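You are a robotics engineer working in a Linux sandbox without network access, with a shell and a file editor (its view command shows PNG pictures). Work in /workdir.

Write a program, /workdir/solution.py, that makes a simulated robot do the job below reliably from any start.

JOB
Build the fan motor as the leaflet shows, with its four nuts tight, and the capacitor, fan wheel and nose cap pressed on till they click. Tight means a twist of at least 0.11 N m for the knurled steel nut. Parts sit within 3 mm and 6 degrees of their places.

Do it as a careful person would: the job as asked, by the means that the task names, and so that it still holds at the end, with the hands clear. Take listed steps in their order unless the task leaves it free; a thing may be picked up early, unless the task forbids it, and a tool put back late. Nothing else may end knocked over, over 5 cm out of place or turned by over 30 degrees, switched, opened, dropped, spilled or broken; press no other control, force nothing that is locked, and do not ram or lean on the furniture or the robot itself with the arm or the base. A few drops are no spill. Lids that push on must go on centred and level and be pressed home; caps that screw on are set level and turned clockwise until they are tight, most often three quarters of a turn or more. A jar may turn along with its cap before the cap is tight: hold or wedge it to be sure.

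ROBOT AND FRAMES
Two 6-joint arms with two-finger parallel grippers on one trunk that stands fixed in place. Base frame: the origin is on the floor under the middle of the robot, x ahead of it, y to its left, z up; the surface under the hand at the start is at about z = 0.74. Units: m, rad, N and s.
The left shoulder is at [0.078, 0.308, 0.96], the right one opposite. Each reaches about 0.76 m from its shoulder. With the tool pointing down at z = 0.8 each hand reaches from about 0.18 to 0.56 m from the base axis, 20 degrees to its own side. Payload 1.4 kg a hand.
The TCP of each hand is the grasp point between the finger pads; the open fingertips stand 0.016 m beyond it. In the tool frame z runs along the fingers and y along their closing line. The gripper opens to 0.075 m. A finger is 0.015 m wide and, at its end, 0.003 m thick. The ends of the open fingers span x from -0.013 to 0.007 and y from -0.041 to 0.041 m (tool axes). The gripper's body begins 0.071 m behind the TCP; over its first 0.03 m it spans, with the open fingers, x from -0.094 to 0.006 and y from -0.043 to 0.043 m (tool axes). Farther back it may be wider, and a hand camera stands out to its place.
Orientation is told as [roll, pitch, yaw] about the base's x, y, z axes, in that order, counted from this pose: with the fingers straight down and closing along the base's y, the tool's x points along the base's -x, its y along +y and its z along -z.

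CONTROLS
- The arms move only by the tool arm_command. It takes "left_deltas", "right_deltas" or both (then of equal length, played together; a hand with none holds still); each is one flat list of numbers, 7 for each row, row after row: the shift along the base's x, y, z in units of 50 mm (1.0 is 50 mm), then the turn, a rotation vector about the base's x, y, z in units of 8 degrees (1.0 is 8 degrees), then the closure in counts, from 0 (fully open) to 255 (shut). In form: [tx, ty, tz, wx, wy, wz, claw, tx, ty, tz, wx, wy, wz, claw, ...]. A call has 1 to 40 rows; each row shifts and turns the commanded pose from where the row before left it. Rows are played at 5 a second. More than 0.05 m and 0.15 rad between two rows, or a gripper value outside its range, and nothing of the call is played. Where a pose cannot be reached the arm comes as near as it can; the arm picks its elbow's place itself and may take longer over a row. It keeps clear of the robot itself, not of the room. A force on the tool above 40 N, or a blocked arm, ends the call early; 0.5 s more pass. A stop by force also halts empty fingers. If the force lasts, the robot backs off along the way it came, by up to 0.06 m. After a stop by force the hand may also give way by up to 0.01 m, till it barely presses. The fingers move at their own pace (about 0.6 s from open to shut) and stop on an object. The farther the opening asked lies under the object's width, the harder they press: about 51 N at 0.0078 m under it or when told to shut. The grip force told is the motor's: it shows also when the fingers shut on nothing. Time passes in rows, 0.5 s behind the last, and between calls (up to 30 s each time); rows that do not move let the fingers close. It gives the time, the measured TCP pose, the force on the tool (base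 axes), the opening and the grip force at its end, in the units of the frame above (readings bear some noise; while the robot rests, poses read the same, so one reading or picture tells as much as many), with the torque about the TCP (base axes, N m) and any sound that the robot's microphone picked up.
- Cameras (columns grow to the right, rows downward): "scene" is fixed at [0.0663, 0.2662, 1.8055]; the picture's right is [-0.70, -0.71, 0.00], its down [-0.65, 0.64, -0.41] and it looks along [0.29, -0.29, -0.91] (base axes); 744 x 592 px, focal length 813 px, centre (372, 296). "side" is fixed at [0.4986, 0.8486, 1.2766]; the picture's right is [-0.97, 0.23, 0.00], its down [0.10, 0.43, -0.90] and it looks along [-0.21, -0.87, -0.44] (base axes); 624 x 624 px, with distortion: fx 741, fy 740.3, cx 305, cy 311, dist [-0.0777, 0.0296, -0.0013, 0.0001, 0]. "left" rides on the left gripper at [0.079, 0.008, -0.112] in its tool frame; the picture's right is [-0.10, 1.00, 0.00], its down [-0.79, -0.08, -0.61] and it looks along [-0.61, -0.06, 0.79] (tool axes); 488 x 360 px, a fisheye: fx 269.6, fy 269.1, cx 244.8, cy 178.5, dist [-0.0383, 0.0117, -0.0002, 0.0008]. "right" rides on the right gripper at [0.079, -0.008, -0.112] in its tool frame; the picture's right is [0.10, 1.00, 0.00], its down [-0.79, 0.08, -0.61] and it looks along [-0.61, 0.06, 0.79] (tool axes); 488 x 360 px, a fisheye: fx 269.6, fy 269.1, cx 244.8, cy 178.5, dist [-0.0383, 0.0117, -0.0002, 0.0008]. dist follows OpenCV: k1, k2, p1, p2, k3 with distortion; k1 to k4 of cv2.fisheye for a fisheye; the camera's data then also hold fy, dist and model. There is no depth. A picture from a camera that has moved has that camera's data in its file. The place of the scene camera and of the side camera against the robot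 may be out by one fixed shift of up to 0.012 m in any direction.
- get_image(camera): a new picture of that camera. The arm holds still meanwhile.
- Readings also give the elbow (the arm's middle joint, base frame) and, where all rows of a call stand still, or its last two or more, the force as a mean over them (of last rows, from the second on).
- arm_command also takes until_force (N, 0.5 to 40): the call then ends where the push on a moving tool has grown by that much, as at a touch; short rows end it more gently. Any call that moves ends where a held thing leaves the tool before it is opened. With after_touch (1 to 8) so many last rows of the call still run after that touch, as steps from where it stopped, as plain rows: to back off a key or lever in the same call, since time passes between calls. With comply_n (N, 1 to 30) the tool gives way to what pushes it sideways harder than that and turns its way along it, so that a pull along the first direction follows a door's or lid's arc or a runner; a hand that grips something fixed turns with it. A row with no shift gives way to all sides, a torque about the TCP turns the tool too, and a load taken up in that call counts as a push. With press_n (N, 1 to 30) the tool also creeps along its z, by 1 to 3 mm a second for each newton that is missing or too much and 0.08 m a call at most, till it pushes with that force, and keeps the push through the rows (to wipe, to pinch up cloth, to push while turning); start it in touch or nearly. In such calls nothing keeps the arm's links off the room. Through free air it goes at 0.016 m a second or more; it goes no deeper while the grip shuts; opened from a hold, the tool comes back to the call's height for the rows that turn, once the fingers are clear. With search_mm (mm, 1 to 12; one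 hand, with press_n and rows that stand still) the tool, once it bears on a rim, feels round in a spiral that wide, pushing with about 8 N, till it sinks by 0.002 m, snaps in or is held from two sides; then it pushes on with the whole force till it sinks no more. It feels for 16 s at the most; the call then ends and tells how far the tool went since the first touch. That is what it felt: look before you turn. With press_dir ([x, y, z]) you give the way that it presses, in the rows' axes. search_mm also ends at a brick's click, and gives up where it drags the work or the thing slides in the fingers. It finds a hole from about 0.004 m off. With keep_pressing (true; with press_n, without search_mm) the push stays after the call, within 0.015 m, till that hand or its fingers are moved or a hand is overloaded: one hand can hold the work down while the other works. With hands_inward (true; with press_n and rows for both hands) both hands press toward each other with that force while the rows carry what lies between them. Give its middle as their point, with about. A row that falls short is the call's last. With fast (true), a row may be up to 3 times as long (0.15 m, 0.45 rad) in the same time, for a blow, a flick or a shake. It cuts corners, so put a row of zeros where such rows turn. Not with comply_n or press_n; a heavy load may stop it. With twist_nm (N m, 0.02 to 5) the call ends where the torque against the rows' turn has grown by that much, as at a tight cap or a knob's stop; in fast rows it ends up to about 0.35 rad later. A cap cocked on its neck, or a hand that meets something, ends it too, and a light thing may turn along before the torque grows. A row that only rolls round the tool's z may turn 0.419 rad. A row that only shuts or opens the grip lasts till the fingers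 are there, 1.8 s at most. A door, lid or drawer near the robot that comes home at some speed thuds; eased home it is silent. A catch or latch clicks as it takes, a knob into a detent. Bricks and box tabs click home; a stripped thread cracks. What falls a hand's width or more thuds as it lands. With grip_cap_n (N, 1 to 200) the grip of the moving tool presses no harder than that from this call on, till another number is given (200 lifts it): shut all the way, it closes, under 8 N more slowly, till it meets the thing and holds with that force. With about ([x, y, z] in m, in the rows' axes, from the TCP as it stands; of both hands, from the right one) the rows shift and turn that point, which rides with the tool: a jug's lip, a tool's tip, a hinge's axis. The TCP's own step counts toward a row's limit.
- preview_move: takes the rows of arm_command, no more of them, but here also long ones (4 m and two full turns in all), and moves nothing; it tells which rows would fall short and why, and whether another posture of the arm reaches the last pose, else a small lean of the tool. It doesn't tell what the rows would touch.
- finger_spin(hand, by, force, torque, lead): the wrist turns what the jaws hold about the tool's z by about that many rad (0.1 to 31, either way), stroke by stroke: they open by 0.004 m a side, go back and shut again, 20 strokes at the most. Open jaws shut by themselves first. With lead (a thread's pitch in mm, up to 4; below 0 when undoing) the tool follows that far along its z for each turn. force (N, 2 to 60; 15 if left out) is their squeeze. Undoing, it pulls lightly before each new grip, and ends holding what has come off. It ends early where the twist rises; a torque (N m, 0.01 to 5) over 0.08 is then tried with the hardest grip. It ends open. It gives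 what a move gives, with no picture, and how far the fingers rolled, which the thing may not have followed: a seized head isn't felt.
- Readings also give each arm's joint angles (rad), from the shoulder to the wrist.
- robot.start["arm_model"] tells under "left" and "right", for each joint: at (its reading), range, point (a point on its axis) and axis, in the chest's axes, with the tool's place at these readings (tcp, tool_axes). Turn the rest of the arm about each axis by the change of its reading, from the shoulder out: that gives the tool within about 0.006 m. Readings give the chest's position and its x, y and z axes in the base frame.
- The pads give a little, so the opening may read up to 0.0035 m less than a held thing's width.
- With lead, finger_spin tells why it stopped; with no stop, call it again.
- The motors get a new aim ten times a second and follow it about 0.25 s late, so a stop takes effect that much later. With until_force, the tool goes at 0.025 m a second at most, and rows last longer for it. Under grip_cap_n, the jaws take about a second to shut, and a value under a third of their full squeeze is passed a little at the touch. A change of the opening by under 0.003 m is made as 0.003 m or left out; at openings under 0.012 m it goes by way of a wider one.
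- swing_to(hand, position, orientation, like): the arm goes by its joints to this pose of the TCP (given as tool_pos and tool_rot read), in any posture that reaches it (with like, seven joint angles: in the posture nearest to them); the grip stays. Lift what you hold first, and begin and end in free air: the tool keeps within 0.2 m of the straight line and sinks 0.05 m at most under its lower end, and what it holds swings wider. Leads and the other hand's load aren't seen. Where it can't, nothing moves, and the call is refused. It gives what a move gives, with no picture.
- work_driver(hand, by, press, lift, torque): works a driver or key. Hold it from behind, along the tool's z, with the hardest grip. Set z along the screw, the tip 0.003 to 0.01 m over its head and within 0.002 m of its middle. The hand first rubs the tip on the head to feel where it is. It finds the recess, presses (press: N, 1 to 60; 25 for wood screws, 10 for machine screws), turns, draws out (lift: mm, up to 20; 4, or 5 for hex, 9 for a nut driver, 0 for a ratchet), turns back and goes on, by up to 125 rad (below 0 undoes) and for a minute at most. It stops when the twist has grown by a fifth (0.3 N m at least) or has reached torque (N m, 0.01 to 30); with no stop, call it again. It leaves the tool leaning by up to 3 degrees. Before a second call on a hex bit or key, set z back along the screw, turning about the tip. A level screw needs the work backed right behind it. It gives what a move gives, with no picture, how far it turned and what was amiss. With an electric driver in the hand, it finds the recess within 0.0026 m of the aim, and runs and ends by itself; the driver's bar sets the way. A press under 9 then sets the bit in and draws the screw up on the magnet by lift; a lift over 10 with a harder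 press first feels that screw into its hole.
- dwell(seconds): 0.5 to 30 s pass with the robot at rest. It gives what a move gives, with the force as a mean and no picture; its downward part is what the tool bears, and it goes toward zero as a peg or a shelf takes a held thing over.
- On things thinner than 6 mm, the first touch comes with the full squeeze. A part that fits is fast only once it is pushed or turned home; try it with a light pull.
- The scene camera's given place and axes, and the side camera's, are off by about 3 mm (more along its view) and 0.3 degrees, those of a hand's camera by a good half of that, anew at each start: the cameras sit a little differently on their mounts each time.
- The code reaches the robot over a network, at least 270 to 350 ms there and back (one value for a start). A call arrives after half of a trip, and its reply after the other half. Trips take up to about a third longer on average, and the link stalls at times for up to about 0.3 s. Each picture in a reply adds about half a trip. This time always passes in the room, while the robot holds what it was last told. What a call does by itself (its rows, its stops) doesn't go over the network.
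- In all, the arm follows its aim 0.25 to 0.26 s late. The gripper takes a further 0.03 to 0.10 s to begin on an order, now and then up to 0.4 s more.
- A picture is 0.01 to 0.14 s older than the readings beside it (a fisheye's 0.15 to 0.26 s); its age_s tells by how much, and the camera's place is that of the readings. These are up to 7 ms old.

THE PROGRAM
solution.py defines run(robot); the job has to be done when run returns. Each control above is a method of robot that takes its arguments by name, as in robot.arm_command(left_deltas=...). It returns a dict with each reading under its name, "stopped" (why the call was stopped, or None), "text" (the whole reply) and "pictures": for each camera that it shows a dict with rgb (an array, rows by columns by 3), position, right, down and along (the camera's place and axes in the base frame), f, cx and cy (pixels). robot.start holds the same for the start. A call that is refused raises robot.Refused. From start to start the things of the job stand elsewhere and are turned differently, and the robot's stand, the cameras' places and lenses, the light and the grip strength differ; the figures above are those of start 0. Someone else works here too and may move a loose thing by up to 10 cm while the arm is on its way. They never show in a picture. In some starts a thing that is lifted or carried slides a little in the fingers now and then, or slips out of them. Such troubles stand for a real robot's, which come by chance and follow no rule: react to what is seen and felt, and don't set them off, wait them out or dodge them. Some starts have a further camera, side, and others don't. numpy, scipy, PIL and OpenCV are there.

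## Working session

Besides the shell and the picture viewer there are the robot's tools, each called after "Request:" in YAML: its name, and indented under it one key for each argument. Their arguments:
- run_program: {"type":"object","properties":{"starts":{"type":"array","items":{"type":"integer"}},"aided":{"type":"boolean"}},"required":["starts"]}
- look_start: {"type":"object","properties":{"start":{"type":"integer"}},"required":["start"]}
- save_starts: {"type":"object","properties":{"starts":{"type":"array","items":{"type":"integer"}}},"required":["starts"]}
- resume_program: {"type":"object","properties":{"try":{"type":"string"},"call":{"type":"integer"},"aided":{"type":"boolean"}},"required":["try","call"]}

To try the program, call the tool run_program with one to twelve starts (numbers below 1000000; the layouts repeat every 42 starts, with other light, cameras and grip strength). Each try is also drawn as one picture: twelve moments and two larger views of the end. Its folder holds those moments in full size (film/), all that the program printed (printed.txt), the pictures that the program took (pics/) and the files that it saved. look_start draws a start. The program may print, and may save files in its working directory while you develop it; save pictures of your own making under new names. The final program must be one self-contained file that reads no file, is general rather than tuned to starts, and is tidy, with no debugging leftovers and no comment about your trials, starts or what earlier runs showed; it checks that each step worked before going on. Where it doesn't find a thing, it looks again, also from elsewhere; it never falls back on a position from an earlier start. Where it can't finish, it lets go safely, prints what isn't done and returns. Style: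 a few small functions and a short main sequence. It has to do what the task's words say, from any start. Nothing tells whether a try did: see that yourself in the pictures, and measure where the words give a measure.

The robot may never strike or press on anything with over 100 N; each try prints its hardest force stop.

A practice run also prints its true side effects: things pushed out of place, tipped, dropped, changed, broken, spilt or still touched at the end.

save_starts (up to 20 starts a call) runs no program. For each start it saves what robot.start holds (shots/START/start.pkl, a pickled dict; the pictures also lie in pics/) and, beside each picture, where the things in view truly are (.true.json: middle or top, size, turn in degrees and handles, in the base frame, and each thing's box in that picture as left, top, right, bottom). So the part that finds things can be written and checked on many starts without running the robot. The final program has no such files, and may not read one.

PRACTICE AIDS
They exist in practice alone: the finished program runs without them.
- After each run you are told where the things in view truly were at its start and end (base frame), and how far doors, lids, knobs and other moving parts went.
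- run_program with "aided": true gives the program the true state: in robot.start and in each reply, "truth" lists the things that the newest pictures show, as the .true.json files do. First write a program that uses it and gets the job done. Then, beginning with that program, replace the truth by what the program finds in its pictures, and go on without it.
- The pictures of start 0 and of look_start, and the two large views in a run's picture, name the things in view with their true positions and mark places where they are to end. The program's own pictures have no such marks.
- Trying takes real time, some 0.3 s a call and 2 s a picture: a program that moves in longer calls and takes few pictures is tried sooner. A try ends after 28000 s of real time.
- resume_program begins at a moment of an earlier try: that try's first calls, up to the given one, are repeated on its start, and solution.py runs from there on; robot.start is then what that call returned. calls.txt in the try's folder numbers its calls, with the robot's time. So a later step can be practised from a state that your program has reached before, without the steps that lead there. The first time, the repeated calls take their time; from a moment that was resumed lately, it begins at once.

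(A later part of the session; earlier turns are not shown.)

Request:
run_program:
  starts: [217,240,246,228,211,235,241,268,225,242]

```text
start 217: the program crashed; ended at 354 s after 125 calls; force stops 0; side effects: none; picture: runs/036_start217/film.png
truly, at the start (base frame, m): bronze bush middle [0.481, -0.122, 0.759], turned -102.0 degrees; oil felt ring middle [0.379, 0.03, 0.762], turned -90.0 degrees; wound motor core middle [0.457, 0.095, 0.769], turned -169.0 degrees; motor rotor middle [0.369, 0.142, 0.813], turned -7.0 degrees; red shaft collar middle [0.462, -0.006, 0.757], turned 69.0 degrees; black stud sleeve middle [0.35, 0.196, 0.76], turned 119.0 degrees; black stud sleeve middle [0.485, 0.169, 0.76], turned -94.0 degrees; black stud sleeve middle [0.268, 0.109, 0.76], turned 125.0 degrees; black stud sleeve middle [0.271, -0.178, 0.76], turned -18.0 degrees; bearing plate middle [0.449, -0.28, 0.769], turned -90.0 degrees; knurled steel nut middle [0.288, -0.258, 0.758], turned -66.0 degrees; knurled steel nut middle [0.167, -0.308, 0.747], turned -156.0 degrees; knurled steel nut middle [0.224, -0.401, 0.758], turned 141.0 degrees; knurled steel nut middle [0.292, -0.423, 0.758], turned -64.0 degrees; black run capacitor middle [0.198, -0.106, 0.758], turned 174.0 degrees; teal fan wheel middle [0.399, -0.428, 0.77], turned -90.0 degrees
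truly, at the end (base frame, m): bronze bush middle [0.481, -0.122, 0.759], turned -103.0 degrees; oil felt ring middle [0.355, 0.006, 0.754], turned 11.0 degrees; wound motor core middle [0.457, 0.095, 0.769], turned -169.0 degrees; motor rotor middle [0.369, 0.142, 0.813], turned -7.0 degrees; red shaft collar middle [0.462, -0.006, 0.757], turned 69.0 degrees; black stud sleeve middle [0.35, 0.196, 0.76], turned 118.0 degrees; black stud sleeve middle [0.485, 0.169, 0.76], turned -94.0 degrees; black stud sleeve middle [0.268, 0.109, 0.76], turned 125.0 degrees; black stud sleeve middle [0.271, -0.178, 0.76], turned -18.0 degrees; bearing plate middle [0.449, -0.28, 0.769], turned -90.0 degrees; knurled steel nut middle [0.288, -0.258, 0.758], turned -66.0 degrees; knurled steel nut middle [0.167, -0.308, 0.747], turned -156.0 degrees; knurled steel nut middle [0.224, -0.401, 0.758], turned 141.0 degrees; knurled steel nut middle [0.292, -0.423, 0.758], turned -64.0 degrees; black run capacitor middle [0.351, -0.026, 0.758], turned -147.0 degrees; teal fan wheel middle [0.399, -0.428, 0.77], turned -90.0 degrees
r to its place
trying again: no hand can take the capacitor to its place
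trying again: the left arm fell short
trying again: the left arm fell short
trying again: the left arm fell short
trying again: the left arm fell short
FAILED 01capacitor RuntimeError('too many troubles')
Traceback (most recent call last):
  File "solution.py", line 1778, in run
    advance(cell,NOSE,NOSE.seats[0])
    ~~~~~~~^^^^^^^^^^^^^^^^^^^^^^^^^
  File "solution.py", line 1603, in advance
    pick(cell, part, move)
    ~~~~^^^^^^^^^^^^^^^^^^
  File "solution.py", line 1340, in pick
    take(cell, part, move)
    ~~~~^^^^^^^^^^^^^^^^^^
  File "solution.py", line 1315, in take
    cell.travel(arm, arm.above(grasp, max(0.03, top + 0.03 - grasp[2, 3])))
    ~~~~~~~~~~~^^^^^^^^^^^^^^^^^^^^^^^^^^^^^^^^^^^^^^^^^^^^^^^^^^^^^^^^^^^^
  File "solution.py", line 944, in travel
    self.park(self.other(arm))
    ~~~~~~~~~^^^^^^^^^^^^^^^^^
  File "solution.py", line 992, in park
    self.cross(arm, goal)
    ~~~~~~~~~~^^^^^^^^^^^
  File "solution.py", line 976, in cross
    arm.play(aims + aims[-1:])
    ~~~~~~~~^^^^^^^^^^^^^^^^^^
  File "solution.py", line 792, in play
    raise Trouble("the %s arm %s" % (self.side, stop))
<run_path>.Trouble: the left arm fell short

During handling of the above exception, another exception occurred:

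Traceback (most recent call last):
  File "solution.py", line 1779, in run
    except Trouble as t: log('TROUBLE',t,'call',cell.robot.n); clear_hands(cell)
                                                               ~~~~~~~~~~~^^^^^^
  File "solution.py", line 1588, in clear_hands
    set_down(cell, arm, arm.part.home)
    ~~~~~~~~^^^^^^^^^^^^^^^^^^^^^^^^^^
  File "solution.py", line 1409, in set_down
    cell.travel(arm, arm.above(holding(arm, pose), 0.03))
    ~~~~~~~~~~~^^^^^^^^^^^^^^^^^^^^^^^^^^^^^^^^^^^^^^^^^^
  File "solution.py", line 944, in travel
    self.park(self.other(arm))
    ~~~~~~~~~^^^^^^^^^^^^^^^^^
  File "solution.py", line 992, in park
    self.cross(arm, goal)
    ~~~~~~~~~~^^^^^^^^^^^
  File "solution.py", line 976, in cross
    arm.play(aims + aims[-1:])
    ~~~~~~~~^^^^^^^^^^^^^^^^^^
  File "solution.py", line 792, in play
    raise Trouble("the %s arm %s" % (self.side, stop))
<run_path>.Trouble: the left arm fell short

start 240: the program ran to its end; ended at 1372 s after 612 calls; force stops 0; side effects: fan nut3 is still touched; picture: runs/036_start240/film.png
truly, at the start (base frame, m): bronze bush middle [0.422, 0.089, 0.759], turned 103.0 degrees; oil felt ring middle [0.379, 0.08, 0.762], turned -90.0 degrees; wound motor core middle [0.434, 0.19, 0.769], turned -90.0 degrees; motor rotor middle [0.227, 0.124, 0.813], turned 95.0 degrees; red shaft collar middle [0.378, 0.026, 0.757], turned 163.0 degrees; black stud sleeve middle [0.437, 0.275, 0.76], turned -66.0 degrees; black stud sleeve middle [0.227, -0.024, 0.76], turned 7.0 degrees; black stud sleeve middle [0.279, 0.19, 0.76], turned 175.0 degrees; black stud sleeve middle [0.27, -0.005, 0.76], turned -27.0 degrees; bearing plate middle [0.449, -0.23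, 0.769], turned -90.0 degrees; knurled steel nut middle [0.166, -0.093, 0.747], turned 26.0 degrees; knurled steel nut middle [0.168, -0.265, 0.747], turned -85.0 degrees; knurled steel nut middle [0.321, -0.501, 0.747], turned -122.0 degrees; knurled steel nut middle [0.239, -0.401, 0.758], turned -100.0 degrees; black run capacitor middle [0.349, -0.215, 0.769], turned -90.0 degrees; teal fan wheel middle [0.399, -0.378, 0.77], turned -90.0 degrees
truly, at the end (base frame, m): bronze bush middle [0.422, 0.089, 0.759], turned 103.0 degrees; oil felt ring middle [0.379, 0.08, 0.762], turned -90.0 degrees; wound motor core middle [0.379, -0.072, 0.799], turned -103.0 degrees; motor rotor middle [0.227, 0.124, 0.813], turned 95.0 degrees; red shaft collar middle [0.378, 0.026, 0.757], turned 163.0 degrees; black stud sleeve middle [0.437, 0.275, 0.76], turned -66.0 degrees; black stud sleeve middle [0.227, -0.024, 0.76], turned 7.0 degrees; black stud sleeve middle [0.279, 0.19, 0.76], turned 175.0 degrees; black stud sleeve middle [0.27, -0.005, 0.76], turned -27.0 degrees; bearing plate middle [0.449, -0.23, 0.769], turned -90.0 degrees; knurled steel nut middle [0.301, 0.059, 0.758], turned -179.0 degrees; knurled steel nut middle [0.24, -0.16, 0.758], turned -24.0 degrees; knurled steel nut middle [0.321, -0.501, 0.747], turned -122.0 degrees; knurled steel nut middle [0.368, -0.03, 0.847], turned 22.0 degrees; black run capacitor middle [0.349, -0.215, 0.769], turned -90.0 degrees; teal fan wheel middle [0.399, -0.377, 0.77], turned -90.0 degrees
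trying again: no hand can take the nut to its place
trying again: no hand can take the nut to its place
trying again: the nut lies in another way
trying again: a nut does not go on its stud
trying again: a nut does not go on its stud
trying again: a nut does not go on its stud
FAILED 11nut RuntimeError('too many troubles')
FAILED 12nut RuntimeError('out of real time')

start 246: the program ran to its end; ended at 1305 s after 613 calls; force stops 0; side effects: fan nut0 is still touched; picture: runs/036_start246/film.png
truly, at the start (base frame, m): bronze bush middle [0.46, -0.118, 0.759], turned 77.0 degrees; oil felt ring middle [0.529, 0.03, 0.762], turned -90.0 degrees; wound motor core middle [0.584, 0.14, 0.769], turned -90.0 degrees; motor rotor middle [0.4, 0.149, 0.813], turned 90.0 degrees; red shaft collar middle [0.455, -0.07, 0.757], turned -39.0 degrees; black stud sleeve middle [0.634, 0.2, 0.76], turned 138.0 degrees; black stud sleeve middle [0.398, -0.046, 0.76], turned -61.0 degrees; black stud sleeve middle [0.605, 0.072, 0.76], turned -44.0 degrees; black stud sleeve middle [0.395, -0.129, 0.76], turned -148.0 degrees; bearing plate middle [0.599, -0.28, 0.769], turned -90.0 degrees; knurled steel nut middle [0.318, -0.042, 0.747], turned 161.0 degrees; knurled steel nut middle [0.346, -0.547, 0.747], turned 27.0 degrees; knurled steel nut middle [0.441, -0.547, 0.747], turned -59.0 degrees; knurled steel nut middle [0.441, -0.415, 0.758], turned -82.0 degrees; black run capacitor middle [0.335, -0.166, 0.755], turned -179.0 degrees; teal fan wheel middle [0.581, -0.511, 0.764], turned 4.0 degrees
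truly, at the end (base frame, m): bronze bush middle [0.46, -0.118, 0.759], turned 77.0 degrees; oil felt ring middle [0.529, 0.03, 0.762], turned -90.0 degrees; wound motor core middle [0.378, -0.604, 0.807], turned -157.0 degrees; motor rotor middle [0.4, 0.149, 0.813], turned 90.0 degrees; red shaft collar middle [0.455, -0.07, 0.757], turned -39.0 degrees; black stud sleeve middle [0.634, 0.2, 0.76], turned 138.0 degrees; black stud sleeve middle [0.398, -0.046, 0.76], turned -60.0 degrees; black stud sleeve middle [0.605, 0.072, 0.76], turned -44.0 degrees; black stud sleeve middle [0.395, -0.129, 0.76], turned -148.0 degrees; bearing plate middle [0.599, -0.28, 0.769], turned -90.0 degrees; knurled steel nut middle [0.523, -0.08, 0.835], turned 67.0 degrees; knurled steel nut middle [0.43, -0.325, 0.758], turned 135.0 degrees; knurled steel nut middle [0.415, -0.565, 0.823], turned -26.0 degrees; knurled steel nut middle [0.387, -0.623, 0.859], turned 84.0 degrees; black run capacitor middle [0.318, -0.63, 0.835], turned 23.0 degrees; teal fan wheel middle [0.581, -0.511, 0.764], turned 5.0 degrees
trying again: the nut lies in another way
trying again: the fingers missed the nut
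trying again: the nut is not where it was
trying again: a nut does not go on its stud
trying again: the right arm stopped in row 32 (right hand): the held thing left the tool; the commanded pose is now the measured one
FAILED 12nut RuntimeError('out of real time')

start 228: the program ran to its end; ended at 1055 s after 441 calls; force stops 0; side effects: fan nut0 is still touched; picture: runs/036_start228/film.png
truly, at the start (base frame, m): bronze bush middle [0.488, 0.034, 0.759], turned 70.0 degrees; oil felt ring middle [0.379, 0.08, 0.762], turned -90.0 degrees; wound motor core middle [0.464, 0.166, 0.769], turned -12.0 degrees; motor rotor middle [0.416, 0.143, 0.768], turned -118.0 degrees; red shaft collar middle [0.476, -0.047, 0.757], turned 58.0 degrees; black stud sleeve middle [0.413, 0.261, 0.76], turned -178.0 degrees; black stud sleeve middle [0.385, 0.193, 0.76], turned 21.0 degrees; black stud sleeve middle [0.353, 0.139, 0.76], turned 177.0 degrees; black stud sleeve middle [0.254, 0.051, 0.76], turned 127.0 degrees; bearing plate middle [0.449, -0.23, 0.769], turned -90.0 degrees; knurled steel nut middle [0.305, -0.225, 0.758], turned -107.0 degrees; knurled steel nut middle [0.217, -0.465, 0.758], turned -129.0 degrees; knurled steel nut middle [0.435, -0.316, 0.758], turned -114.0 degrees; knurled steel nut middle [0.256, -0.484, 0.747], turned 177.0 degrees; black run capacitor middle [0.188, -0.065, 0.756], turned -180.0 degrees; teal fan wheel middle [0.405, -0.449, 0.764], turned 30.0 degrees
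truly, at the end (base frame, m): bronze bush middle [0.488, 0.034, 0.759], turned 70.0 degrees; oil felt ring middle [0.379, 0.08, 0.762], turned -90.0 degrees; wound motor core middle [0.381, -0.064, 0.809], turned -89.0 degrees; motor rotor middle [0.416, 0.143, 0.768], turned -118.0 degrees; red shaft collar middle [0.476, -0.047, 0.757], turned 58.0 degrees; black stud sleeve middle [0.413, 0.261, 0.76], turned -177.0 degrees; black stud sleeve middle [0.385, 0.193, 0.76], turned 21.0 degrees; black stud sleeve middle [0.353, 0.139, 0.76], turned 177.0 degrees; black stud sleeve middle [0.254, 0.051, 0.76], turned 127.0 degrees; bearing plate middle [0.45, -0.23, 0.769], turned -90.0 degrees; knurled steel nut middle [0.397, -0.099, 0.852], turned -113.0 degrees; knurled steel nut middle [0.436, -0.316, 0.758], turned -114.0 degrees; knurled steel nut middle [0.256, -0.484, 0.747], turned 177.0 degrees; black run capacitor middle [0.385, -0.131, 0.787], turned 91.0 degrees; teal fan wheel middle [0.405, -0.449, 0.764], turned 30.0 degrees; white nose cap middle [0.31, -0.308, 0.761], turned -137.0 degrees
trying again: the arm does not get there
trying again: the arm does not get there
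trying again: the nut lies in another way
trying again: the nut lies in another way
trying again: the nut lies in another way
trying again: the arm does not get there
trying again: a nut came off its stud
trying again: a nut does not go on its stud
FAILED 11nut RuntimeError('too many troubles')

start 211: the program ran to its end; ended at 1172 s after 540 calls; force stops 0; side effects: fan nut1 is still touched; picture: runs/036_start211/film.png
truly, at the start (base frame, m): bronze bush middle [0.495, -0.03, 0.759], turned 127.0 degrees; oil felt ring middle [0.379, 0.03, 0.762], turned -90.0 degrees; wound motor core middle [0.424, 0.113, 0.769], turned -105.0 degrees; motor rotor middle [0.28, -0.075, 0.813], turned -10.0 degrees; red shaft collar middle [0.307, -0.02, 0.757], turned -138.0 degrees; black stud sleeve middle [0.205, 0.277, 0.76], turned -148.0 degrees; black stud sleeve middle [0.263, 0.054, 0.76], turned -124.0 degrees; black stud sleeve middle [0.314, 0.081, 0.76], turned 70.0 degrees; black stud sleeve middle [0.486, 0.131, 0.76], turned 77.0 degrees; bearing plate middle [0.449, -0.28, 0.769], turned -90.0 degrees; knurled steel nut middle [0.217, -0.231, 0.758], turned 123.0 degrees; knurled steel nut middle [0.184, -0.344, 0.747], turned 32.0 degrees; knurled steel nut middle [0.238, -0.434, 0.758], turned -88.0 degrees; knurled steel nut middle [0.239, -0.406, 0.758], turned -90.0 degrees; black run capacitor middle [0.387, -0.279, 0.758], turned 6.0 degrees; teal fan wheel middle [0.374, -0.458, 0.766], turned -80.0 degrees
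truly, at the end (base frame, m): bronze bush middle [0.496, -0.029, 0.759], turned 127.0 degrees; oil felt ring middle [0.38, 0.031, 0.762], turned -90.0 degrees; wound motor core middle [0.388, -0.117, 0.799], turned -92.0 degrees; motor rotor middle [0.281, -0.074, 0.813], turned -10.0 degrees; red shaft collar middle [0.308, -0.019, 0.757], turned -138.0 degrees; black stud sleeve middle [0.206, 0.278, 0.76], turned -148.0 degrees; black stud sleeve middle [0.264, 0.055, 0.76], turned -124.0 degrees; black stud sleeve middle [0.315, 0.082, 0.76], turned 70.0 degrees; black stud sleeve middle [0.487, 0.132, 0.76], turned 77.0 degrees; bearing plate middle [0.45, -0.279, 0.769], turned -90.0 degrees; knurled steel nut middle [0.218, -0.23, 0.758], turned 123.0 degrees; knurled steel nut middle [0.408, -0.146, 0.843], turned 142.0 degrees; knurled steel nut middle [0.238, -0.427, 0.758], turned -67.0 degrees; knurled steel nut middle [0.24, -0.405, 0.758], turned -90.0 degrees; black run capacitor middle [0.388, -0.279, 0.758], turned -10.0 degrees; teal fan wheel middle [0.376, -0.461, 0.765], turned -82.0 degrees
trying again: no hand can take the nut to its place
trying again: a nut does not go on its stud
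trying again: a nut does not go on its stud
trying again: a nut does not go on its stud
FAILED 11nut RuntimeError('out of real time')

start 235: the program ran to its end; ended at 1150 s after 544 calls; force stops 0; side effects: fan nut1 is still touched; picture: runs/036_start235/film.png
truly, at the start (base frame, m): bronze bush middle [0.441, -0.049, 0.759], turned 137.0 degrees; oil felt ring middle [0.529, 0.08, 0.762], turned -90.0 degrees; wound motor core middle [0.594, 0.22, 0.769], turned -139.0 degrees; motor rotor middle [0.393, 0.116, 0.813], turned 156.0 degrees; red shaft collar middle [0.593, 0.078, 0.757], turned -121.0 degrees; black stud sleeve middle [0.393, 0.267, 0.76], turned -18.0 degrees; black stud sleeve middle [0.371, -0.126, 0.76], turned 34.0 degrees; black stud sleeve middle [0.428, -0.099, 0.76], turned -63.0 degrees; black stud sleeve middle [0.454, 0.132, 0.76], turned 71.0 degrees; bearing plate middle [0.599, -0.23, 0.769], turned -90.0 degrees; knurled steel nut middle [0.432, -0.217, 0.758], turned -122.0 degrees; knurled steel nut middle [0.334, -0.417, 0.747], turned 140.0 degrees; knurled steel nut middle [0.391, -0.455, 0.758], turned 157.0 degrees; knurled steel nut middle [0.468, -0.484, 0.747], turned 2.0 degrees; black run capacitor middle [0.499, -0.215, 0.769], turned -90.0 degrees; teal fan wheel middle [0.549, -0.378, 0.77], turned -90.0 degrees
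truly, at the end (base frame, m): bronze bush middle [0.442, -0.049, 0.759], turned 137.0 degrees; oil felt ring middle [0.53, 0.08, 0.762], turned -90.0 degrees; wound motor core middle [0.538, -0.061, 0.796], turned -90.0 degrees; motor rotor middle [0.394, 0.116, 0.813], turned 156.0 degrees; red shaft collar middle [0.594, 0.078, 0.757], turned -121.0 degrees; black stud sleeve middle [0.393, 0.267, 0.76], turned -18.0 degrees; black stud sleeve middle [0.372, -0.126, 0.76], turned 34.0 degrees; black stud sleeve middle [0.429, -0.099, 0.76], turned -63.0 degrees; black stud sleeve middle [0.455, 0.132, 0.76], turned 72.0 degrees; bearing plate middle [0.6, -0.23, 0.769], turned -90.0 degrees; knurled steel nut middle [0.433, -0.217, 0.758], turned -122.0 degrees; knurled steel nut middle [0.559, -0.09, 0.842], turned -157.0 degrees; knurled steel nut middle [0.392, -0.455, 0.758], turned 158.0 degrees; knurled steel nut middle [0.425, -0.162, 0.758], turned 146.0 degrees; black run capacitor middle [0.5, -0.215, 0.769], turned -90.0 degrees; teal fan wheel middle [0.55, -0.377, 0.77], turned -90.0 degrees
trying again: the core is not where it was
trying again: a nut does not go on its stud
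trying again: a nut does not go on its stud
trying again: a nut does not go on its stud
FAILED 11nut RuntimeError('out of real time')

start 241: the program ran to its end; ended at 646 s after 299 calls; force stops 6, the hardest at 46 N; side effects: fan stator is still touched; fan nut3 is still touched; picture: runs/036_start241/film.png
truly, at the start (base frame, m): bronze bush middle [0.634, -0.076, 0.759], turned -28.0 degrees; oil felt ring middle [0.529, 0.03, 0.762], turned -90.0 degrees; wound motor core middle [0.601, 0.105, 0.769], turned 104.0 degrees; motor rotor middle [0.509, 0.086, 0.813], turned -31.0 degrees; red shaft collar middle [0.564, -0.026, 0.757], turned 138.0 degrees; black stud sleeve middle [0.386, 0.253, 0.76], turned -53.0 degrees; black stud sleeve middle [0.426, 0.01, 0.76], turned -3.0 degrees; black stud sleeve middle [0.424, 0.122, 0.76], turned -110.0 degrees; black stud sleeve middle [0.601, -0.181, 0.76], turned -85.0 degrees; bearing plate middle [0.599, -0.28, 0.769], turned -90.0 degrees; knurled steel nut middle [0.335, -0.074, 0.747], turned -91.0 degrees; knurled steel nut middle [0.326, -0.413, 0.747], turned -88.0 degrees; knurled steel nut middle [0.423, -0.421, 0.758], turned -167.0 degrees; knurled steel nut middle [0.497, -0.361, 0.758], turned 152.0 degrees; black run capacitor middle [0.359, -0.23, 0.758], turned 143.0 degrees; teal fan wheel middle [0.54, -0.47, 0.766], turned 82.0 degrees
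truly, at the end (base frame, m): bronze bush middle [0.635, -0.076, 0.759], turned -28.0 degrees; oil felt ring middle [0.53, 0.03, 0.762], turned -90.0 degrees; wound motor core middle [0.497, -0.388, 0.796], turned 74.0 degrees; motor rotor middle [0.51, 0.086, 0.813], turned -31.0 degrees; red shaft collar middle [0.565, -0.026, 0.757], turned 138.0 degrees; black stud sleeve middle [0.387, 0.253, 0.76], turned -53.0 degrees; black stud sleeve middle [0.427, 0.01, 0.76], turned -3.0 degrees; black stud sleeve middle [0.425, 0.122, 0.76], turned -110.0 degrees; black stud sleeve middle [0.602, -0.181, 0.76], turned -85.0 degrees; bearing plate middle [0.6, -0.28, 0.769], turned -90.0 degrees; knurled steel nut middle [0.335, -0.074, 0.747], turned -91.0 degrees; knurled steel nut middle [0.412, -0.291, 0.758], turned -90.0 degrees; knurled steel nut middle [0.508, -0.422, 0.838], turned 36.0 degrees; knurled steel nut middle [0.485, -0.353, 0.839], turned 143.0 degrees; black run capacitor middle [0.359, -0.23, 0.758], turned 157.0 degrees; teal fan wheel middle [0.557, -0.488, 0.764], turned 74.0 degrees
trying again: the nut lies in another way
trying again: no hand can take the nut to its place
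trying again: a nut does not go on its stud
trying again: the right arm stopped in row 20 (right hand): the force on the tool passed its limit at 40 N (the readings are from after the stop); the commanded pose is now the measured one
trying again: the right arm stopped in row 4 (right hand): the force on the tool passed its limit at 40 N (the readings are from after the stop); the commanded pose is now the measured one
trying again: the right arm stopped in row 4 (right hand): the force on the tool passed its limit at 46 N (the readings are from after the stop); the commanded pose is now the measured one
trying again: the right arm stopped in row 4 (right hand): the force on the tool passed its limit at 43 N (the readings are from after the stop); the commanded pose is now the measured one
trying again: the right arm stopped in row 4 (right hand): the force on the tool passed its limit at 46 N (the readings are from after the stop); the commanded pose is now the measured one
FAILED 12nut RuntimeError('too many troubles')

start 268: the program ran to its end; ended at 1179 s after 543 calls; force stops 0; side effects: fan nut2 is still touched; picture: runs/036_start268/film.png
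truly, at the start (base frame, m): bronze bush middle [0.303, -0.045, 0.759], turned -147.0 degrees; oil felt ring middle [0.379, 0.08, 0.762], turned -90.0 degrees; wound motor core middle [0.466, 0.151, 0.769], turned -71.0 degrees; motor rotor middle [0.256, -0.047, 0.813], turned 79.0 degrees; red shaft collar middle [0.355, 0.039, 0.757], turned 10.0 degrees; black stud sleeve middle [0.449, 0.266, 0.76], turned 45.0 degrees; black stud sleeve middle [0.366, 0.181, 0.76], turned 3.0 degrees; black stud sleeve middle [0.277, 0.088, 0.76], turned 162.0 degrees; black stud sleeve middle [0.334, -0.195, 0.76], turned 176.0 degrees; bearing plate middle [0.449, -0.23, 0.769], turned -90.0 degrees; knurled steel nut middle [0.296, -0.216, 0.758], turned -22.0 degrees; knurled steel nut middle [0.184, -0.423, 0.747], turned -133.0 degrees; knurled steel nut middle [0.29, -0.348, 0.758], turned -154.0 degrees; knurled steel nut middle [0.245, -0.416, 0.758], turned 3.0 degrees; black run capacitor middle [0.183, 0.068, 0.754], turned 180.0 degrees; teal fan wheel middle [0.399, -0.378, 0.77], turned -90.0 degrees
truly, at the end (base frame, m): bronze bush middle [0.303, -0.045, 0.759], turned -147.0 degrees; oil felt ring middle [0.379, 0.08, 0.762], turned -90.0 degrees; wound motor core middle [0.377, -0.06, 0.8], turned -94.0 degrees; motor rotor middle [0.256, -0.047, 0.813], turned 79.0 degrees; red shaft collar middle [0.355, 0.04, 0.757], turned 10.0 degrees; black stud sleeve middle [0.449, 0.267, 0.76], turned 45.0 degrees; black stud sleeve middle [0.366, 0.182, 0.76], turned 3.0 degrees; black stud sleeve middle [0.277, 0.089, 0.76], turned 162.0 degrees; black stud sleeve middle [0.334, -0.195, 0.76], turned 176.0 degrees; bearing plate middle [0.449, -0.23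, 0.769], turned -90.0 degrees; knurled steel nut middle [0.296, -0.215, 0.758], turned -5.0 degrees; knurled steel nut middle [0.399, -0.092, 0.84], turned -12.0 degrees; knurled steel nut middle [0.368, -0.031, 0.843], turned -98.0 degrees; knurled steel nut middle [0.245, -0.416, 0.758], turned 3.0 degrees; black run capacitor middle [0.371, -0.128, 0.784], turned 86.0 degrees; teal fan wheel middle [0.399, -0.377, 0.77], turned -90.0 degrees
trying again: a nut does not go on its stud
trying again: a nut does not go on its stud
FAILED 12nut RuntimeError('out of real time')

start 225: the program ran to its end; ended at 1408 s after 687 calls; force stops 0; side effects: fan nut1 is still touched; picture: runs/036_start225/film.png
truly, at the start (base frame, m): bronze bush middle [0.42, -0.008, 0.759], turned -45.0 degrees; oil felt ring middle [0.479, 0.03, 0.762], turned -90.0 degrees; wound motor core middle [0.509, 0.155, 0.769], turned 101.0 degrees; motor rotor middle [0.375, -0.068, 0.813], turned 91.0 degrees; red shaft collar middle [0.594, -0.003, 0.757], turned 38.0 degrees; black stud sleeve middle [0.425, 0.207, 0.76], turned 65.0 degrees; black stud sleeve middle [0.322, 0.082, 0.76], turned 169.0 degrees; black stud sleeve middle [0.41, -0.19, 0.76], turned 51.0 degrees; black stud sleeve middle [0.375, 0.125, 0.76], turned 67.0 degrees; bearing plate middle [0.549, -0.28, 0.769], turned -90.0 degrees; knurled steel nut middle [0.339, -0.25, 0.758], turned -90.0 degrees; knurled steel nut middle [0.279, -0.5, 0.747], turned -86.0 degrees; knurled steel nut middle [0.332, -0.546, 0.747], turned 63.0 degrees; knurled steel nut middle [0.393, -0.35, 0.758], turned 17.0 degrees; black run capacitor middle [0.449, -0.265, 0.769], turned -90.0 degrees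; teal fan wheel middle [0.499, -0.428, 0.77], turned -90.0 degrees
truly, at the end (base frame, m): bronze bush middle [0.42, -0.008, 0.759], turned -45.0 degrees; oil felt ring middle [0.479, 0.03, 0.762], turned -90.0 degrees; wound motor core middle [0.482, -0.115, 0.802], turned 74.0 degrees; motor rotor middle [0.375, -0.068, 0.813], turned 91.0 degrees; red shaft collar middle [0.594, -0.003, 0.757], turned 38.0 degrees; black stud sleeve middle [0.425, 0.207, 0.76], turned 65.0 degrees; black stud sleeve middle [0.322, 0.082, 0.76], turned 169.0 degrees; black stud sleeve middle [0.41, -0.19, 0.76], turned 51.0 degrees; black stud sleeve middle [0.375, 0.125, 0.76], turned 67.0 degrees; bearing plate middle [0.549, -0.28, 0.769], turned -90.0 degrees; knurled steel nut middle [0.339, -0.25, 0.758], turned -90.0 degrees; knurled steel nut middle [0.512, -0.136, 0.873], turned -99.0 degrees; knurled steel nut middle [0.332, -0.546, 0.747], turned 63.0 degrees; knurled steel nut middle [0.393, -0.35, 0.758], turned 17.0 degrees; black run capacitor middle [0.449, -0.265, 0.769], turned -90.0 degrees; teal fan wheel middle [0.499, -0.427, 0.77], turned -90.0 degrees
trying again: the nut lies in another way
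trying again: a nut does not go on its stud
trying again: a nut does not go on its stud
trying again: a nut does not go on its stud
trying again: a nut does not go on its stud
trying again: a nut does not go on its stud
FAILED 11nut RuntimeError('too many troubles')

start 242: the program ran to its end; ended at 1153 s after 551 calls; force stops 0; side effects: fan nut0 is still touched; picture: runs/036_start242/film.png
truly, at the start (base frame, m): bronze bush middle [0.505, -0.015, 0.759], turned 58.0 degrees; oil felt ring middle [0.429, 0.03, 0.762], turned -90.0 degrees; wound motor core middle [0.336, -0.081, 0.769], turned -179.0 degrees; motor rotor middle [0.305, 0.048, 0.813], turned -88.0 degrees; red shaft collar middle [0.504, -0.097, 0.757], turned 37.0 degrees; black stud sleeve middle [0.252, 0.269, 0.76], turned 43.0 degrees; black stud sleeve middle [0.43, 0.116, 0.76], turned -25.0 degrees; black stud sleeve middle [0.341, 0.143, 0.76], turned -177.0 degrees; black stud sleeve middle [0.304, 0.136, 0.76], turned 93.0 degrees; bearing plate middle [0.499, -0.28, 0.769], turned -90.0 degrees; knurled steel nut middle [0.253, -0.011, 0.758], turned -52.0 degrees; knurled steel nut middle [0.235, -0.5, 0.747], turned 86.0 degrees; knurled steel nut middle [0.333, -0.452, 0.758], turned 87.0 degrees; knurled steel nut middle [0.346, -0.532, 0.747], turned -3.0 degrees; black run capacitor middle [0.261, -0.094, 0.758], turned 107.0 degrees; teal fan wheel middle [0.449, -0.428, 0.77], turned -90.0 degrees
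truly, at the end (base frame, m): bronze bush middle [0.506, -0.015, 0.759], turned 58.0 degrees; oil felt ring middle [0.43, 0.03, 0.762], turned -90.0 degrees; wound motor core middle [0.44, -0.12, 0.798], turned -90.0 degrees; motor rotor middle [0.306, 0.048, 0.813], turned -88.0 degrees; red shaft collar middle [0.505, -0.097, 0.757], turned 37.0 degrees; black stud sleeve middle [0.253, 0.269, 0.76], turned 43.0 degrees; black stud sleeve middle [0.431, 0.116, 0.76], turned -25.0 degrees; black stud sleeve middle [0.342, 0.143, 0.76], turned -177.0 degrees; black stud sleeve middle [0.305, 0.136, 0.76], turned 93.0 degrees; bearing plate middle [0.5, -0.28, 0.769], turned -90.0 degrees; knurled steel nut middle [0.465, -0.143, 0.848], turned -36.0 degrees; knurled steel nut middle [0.29, -0.271, 0.758], turned -7.0 degrees; knurled steel nut middle [0.334, -0.452, 0.758], turned 87.0 degrees; knurled steel nut middle [0.328, -0.13, 0.758], turned 112.0 degrees; black run capacitor middle [0.261, -0.094, 0.758], turned 105.0 degrees; teal fan wheel middle [0.45, -0.427, 0.77], turned -90.0 degrees
trying again: the nut lies in another way
trying again: a nut does not go on its stud
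trying again: a nut does not go on its stud
trying again: a nut does not go on its stud
FAILED 11nut RuntimeError('out of real time')
```

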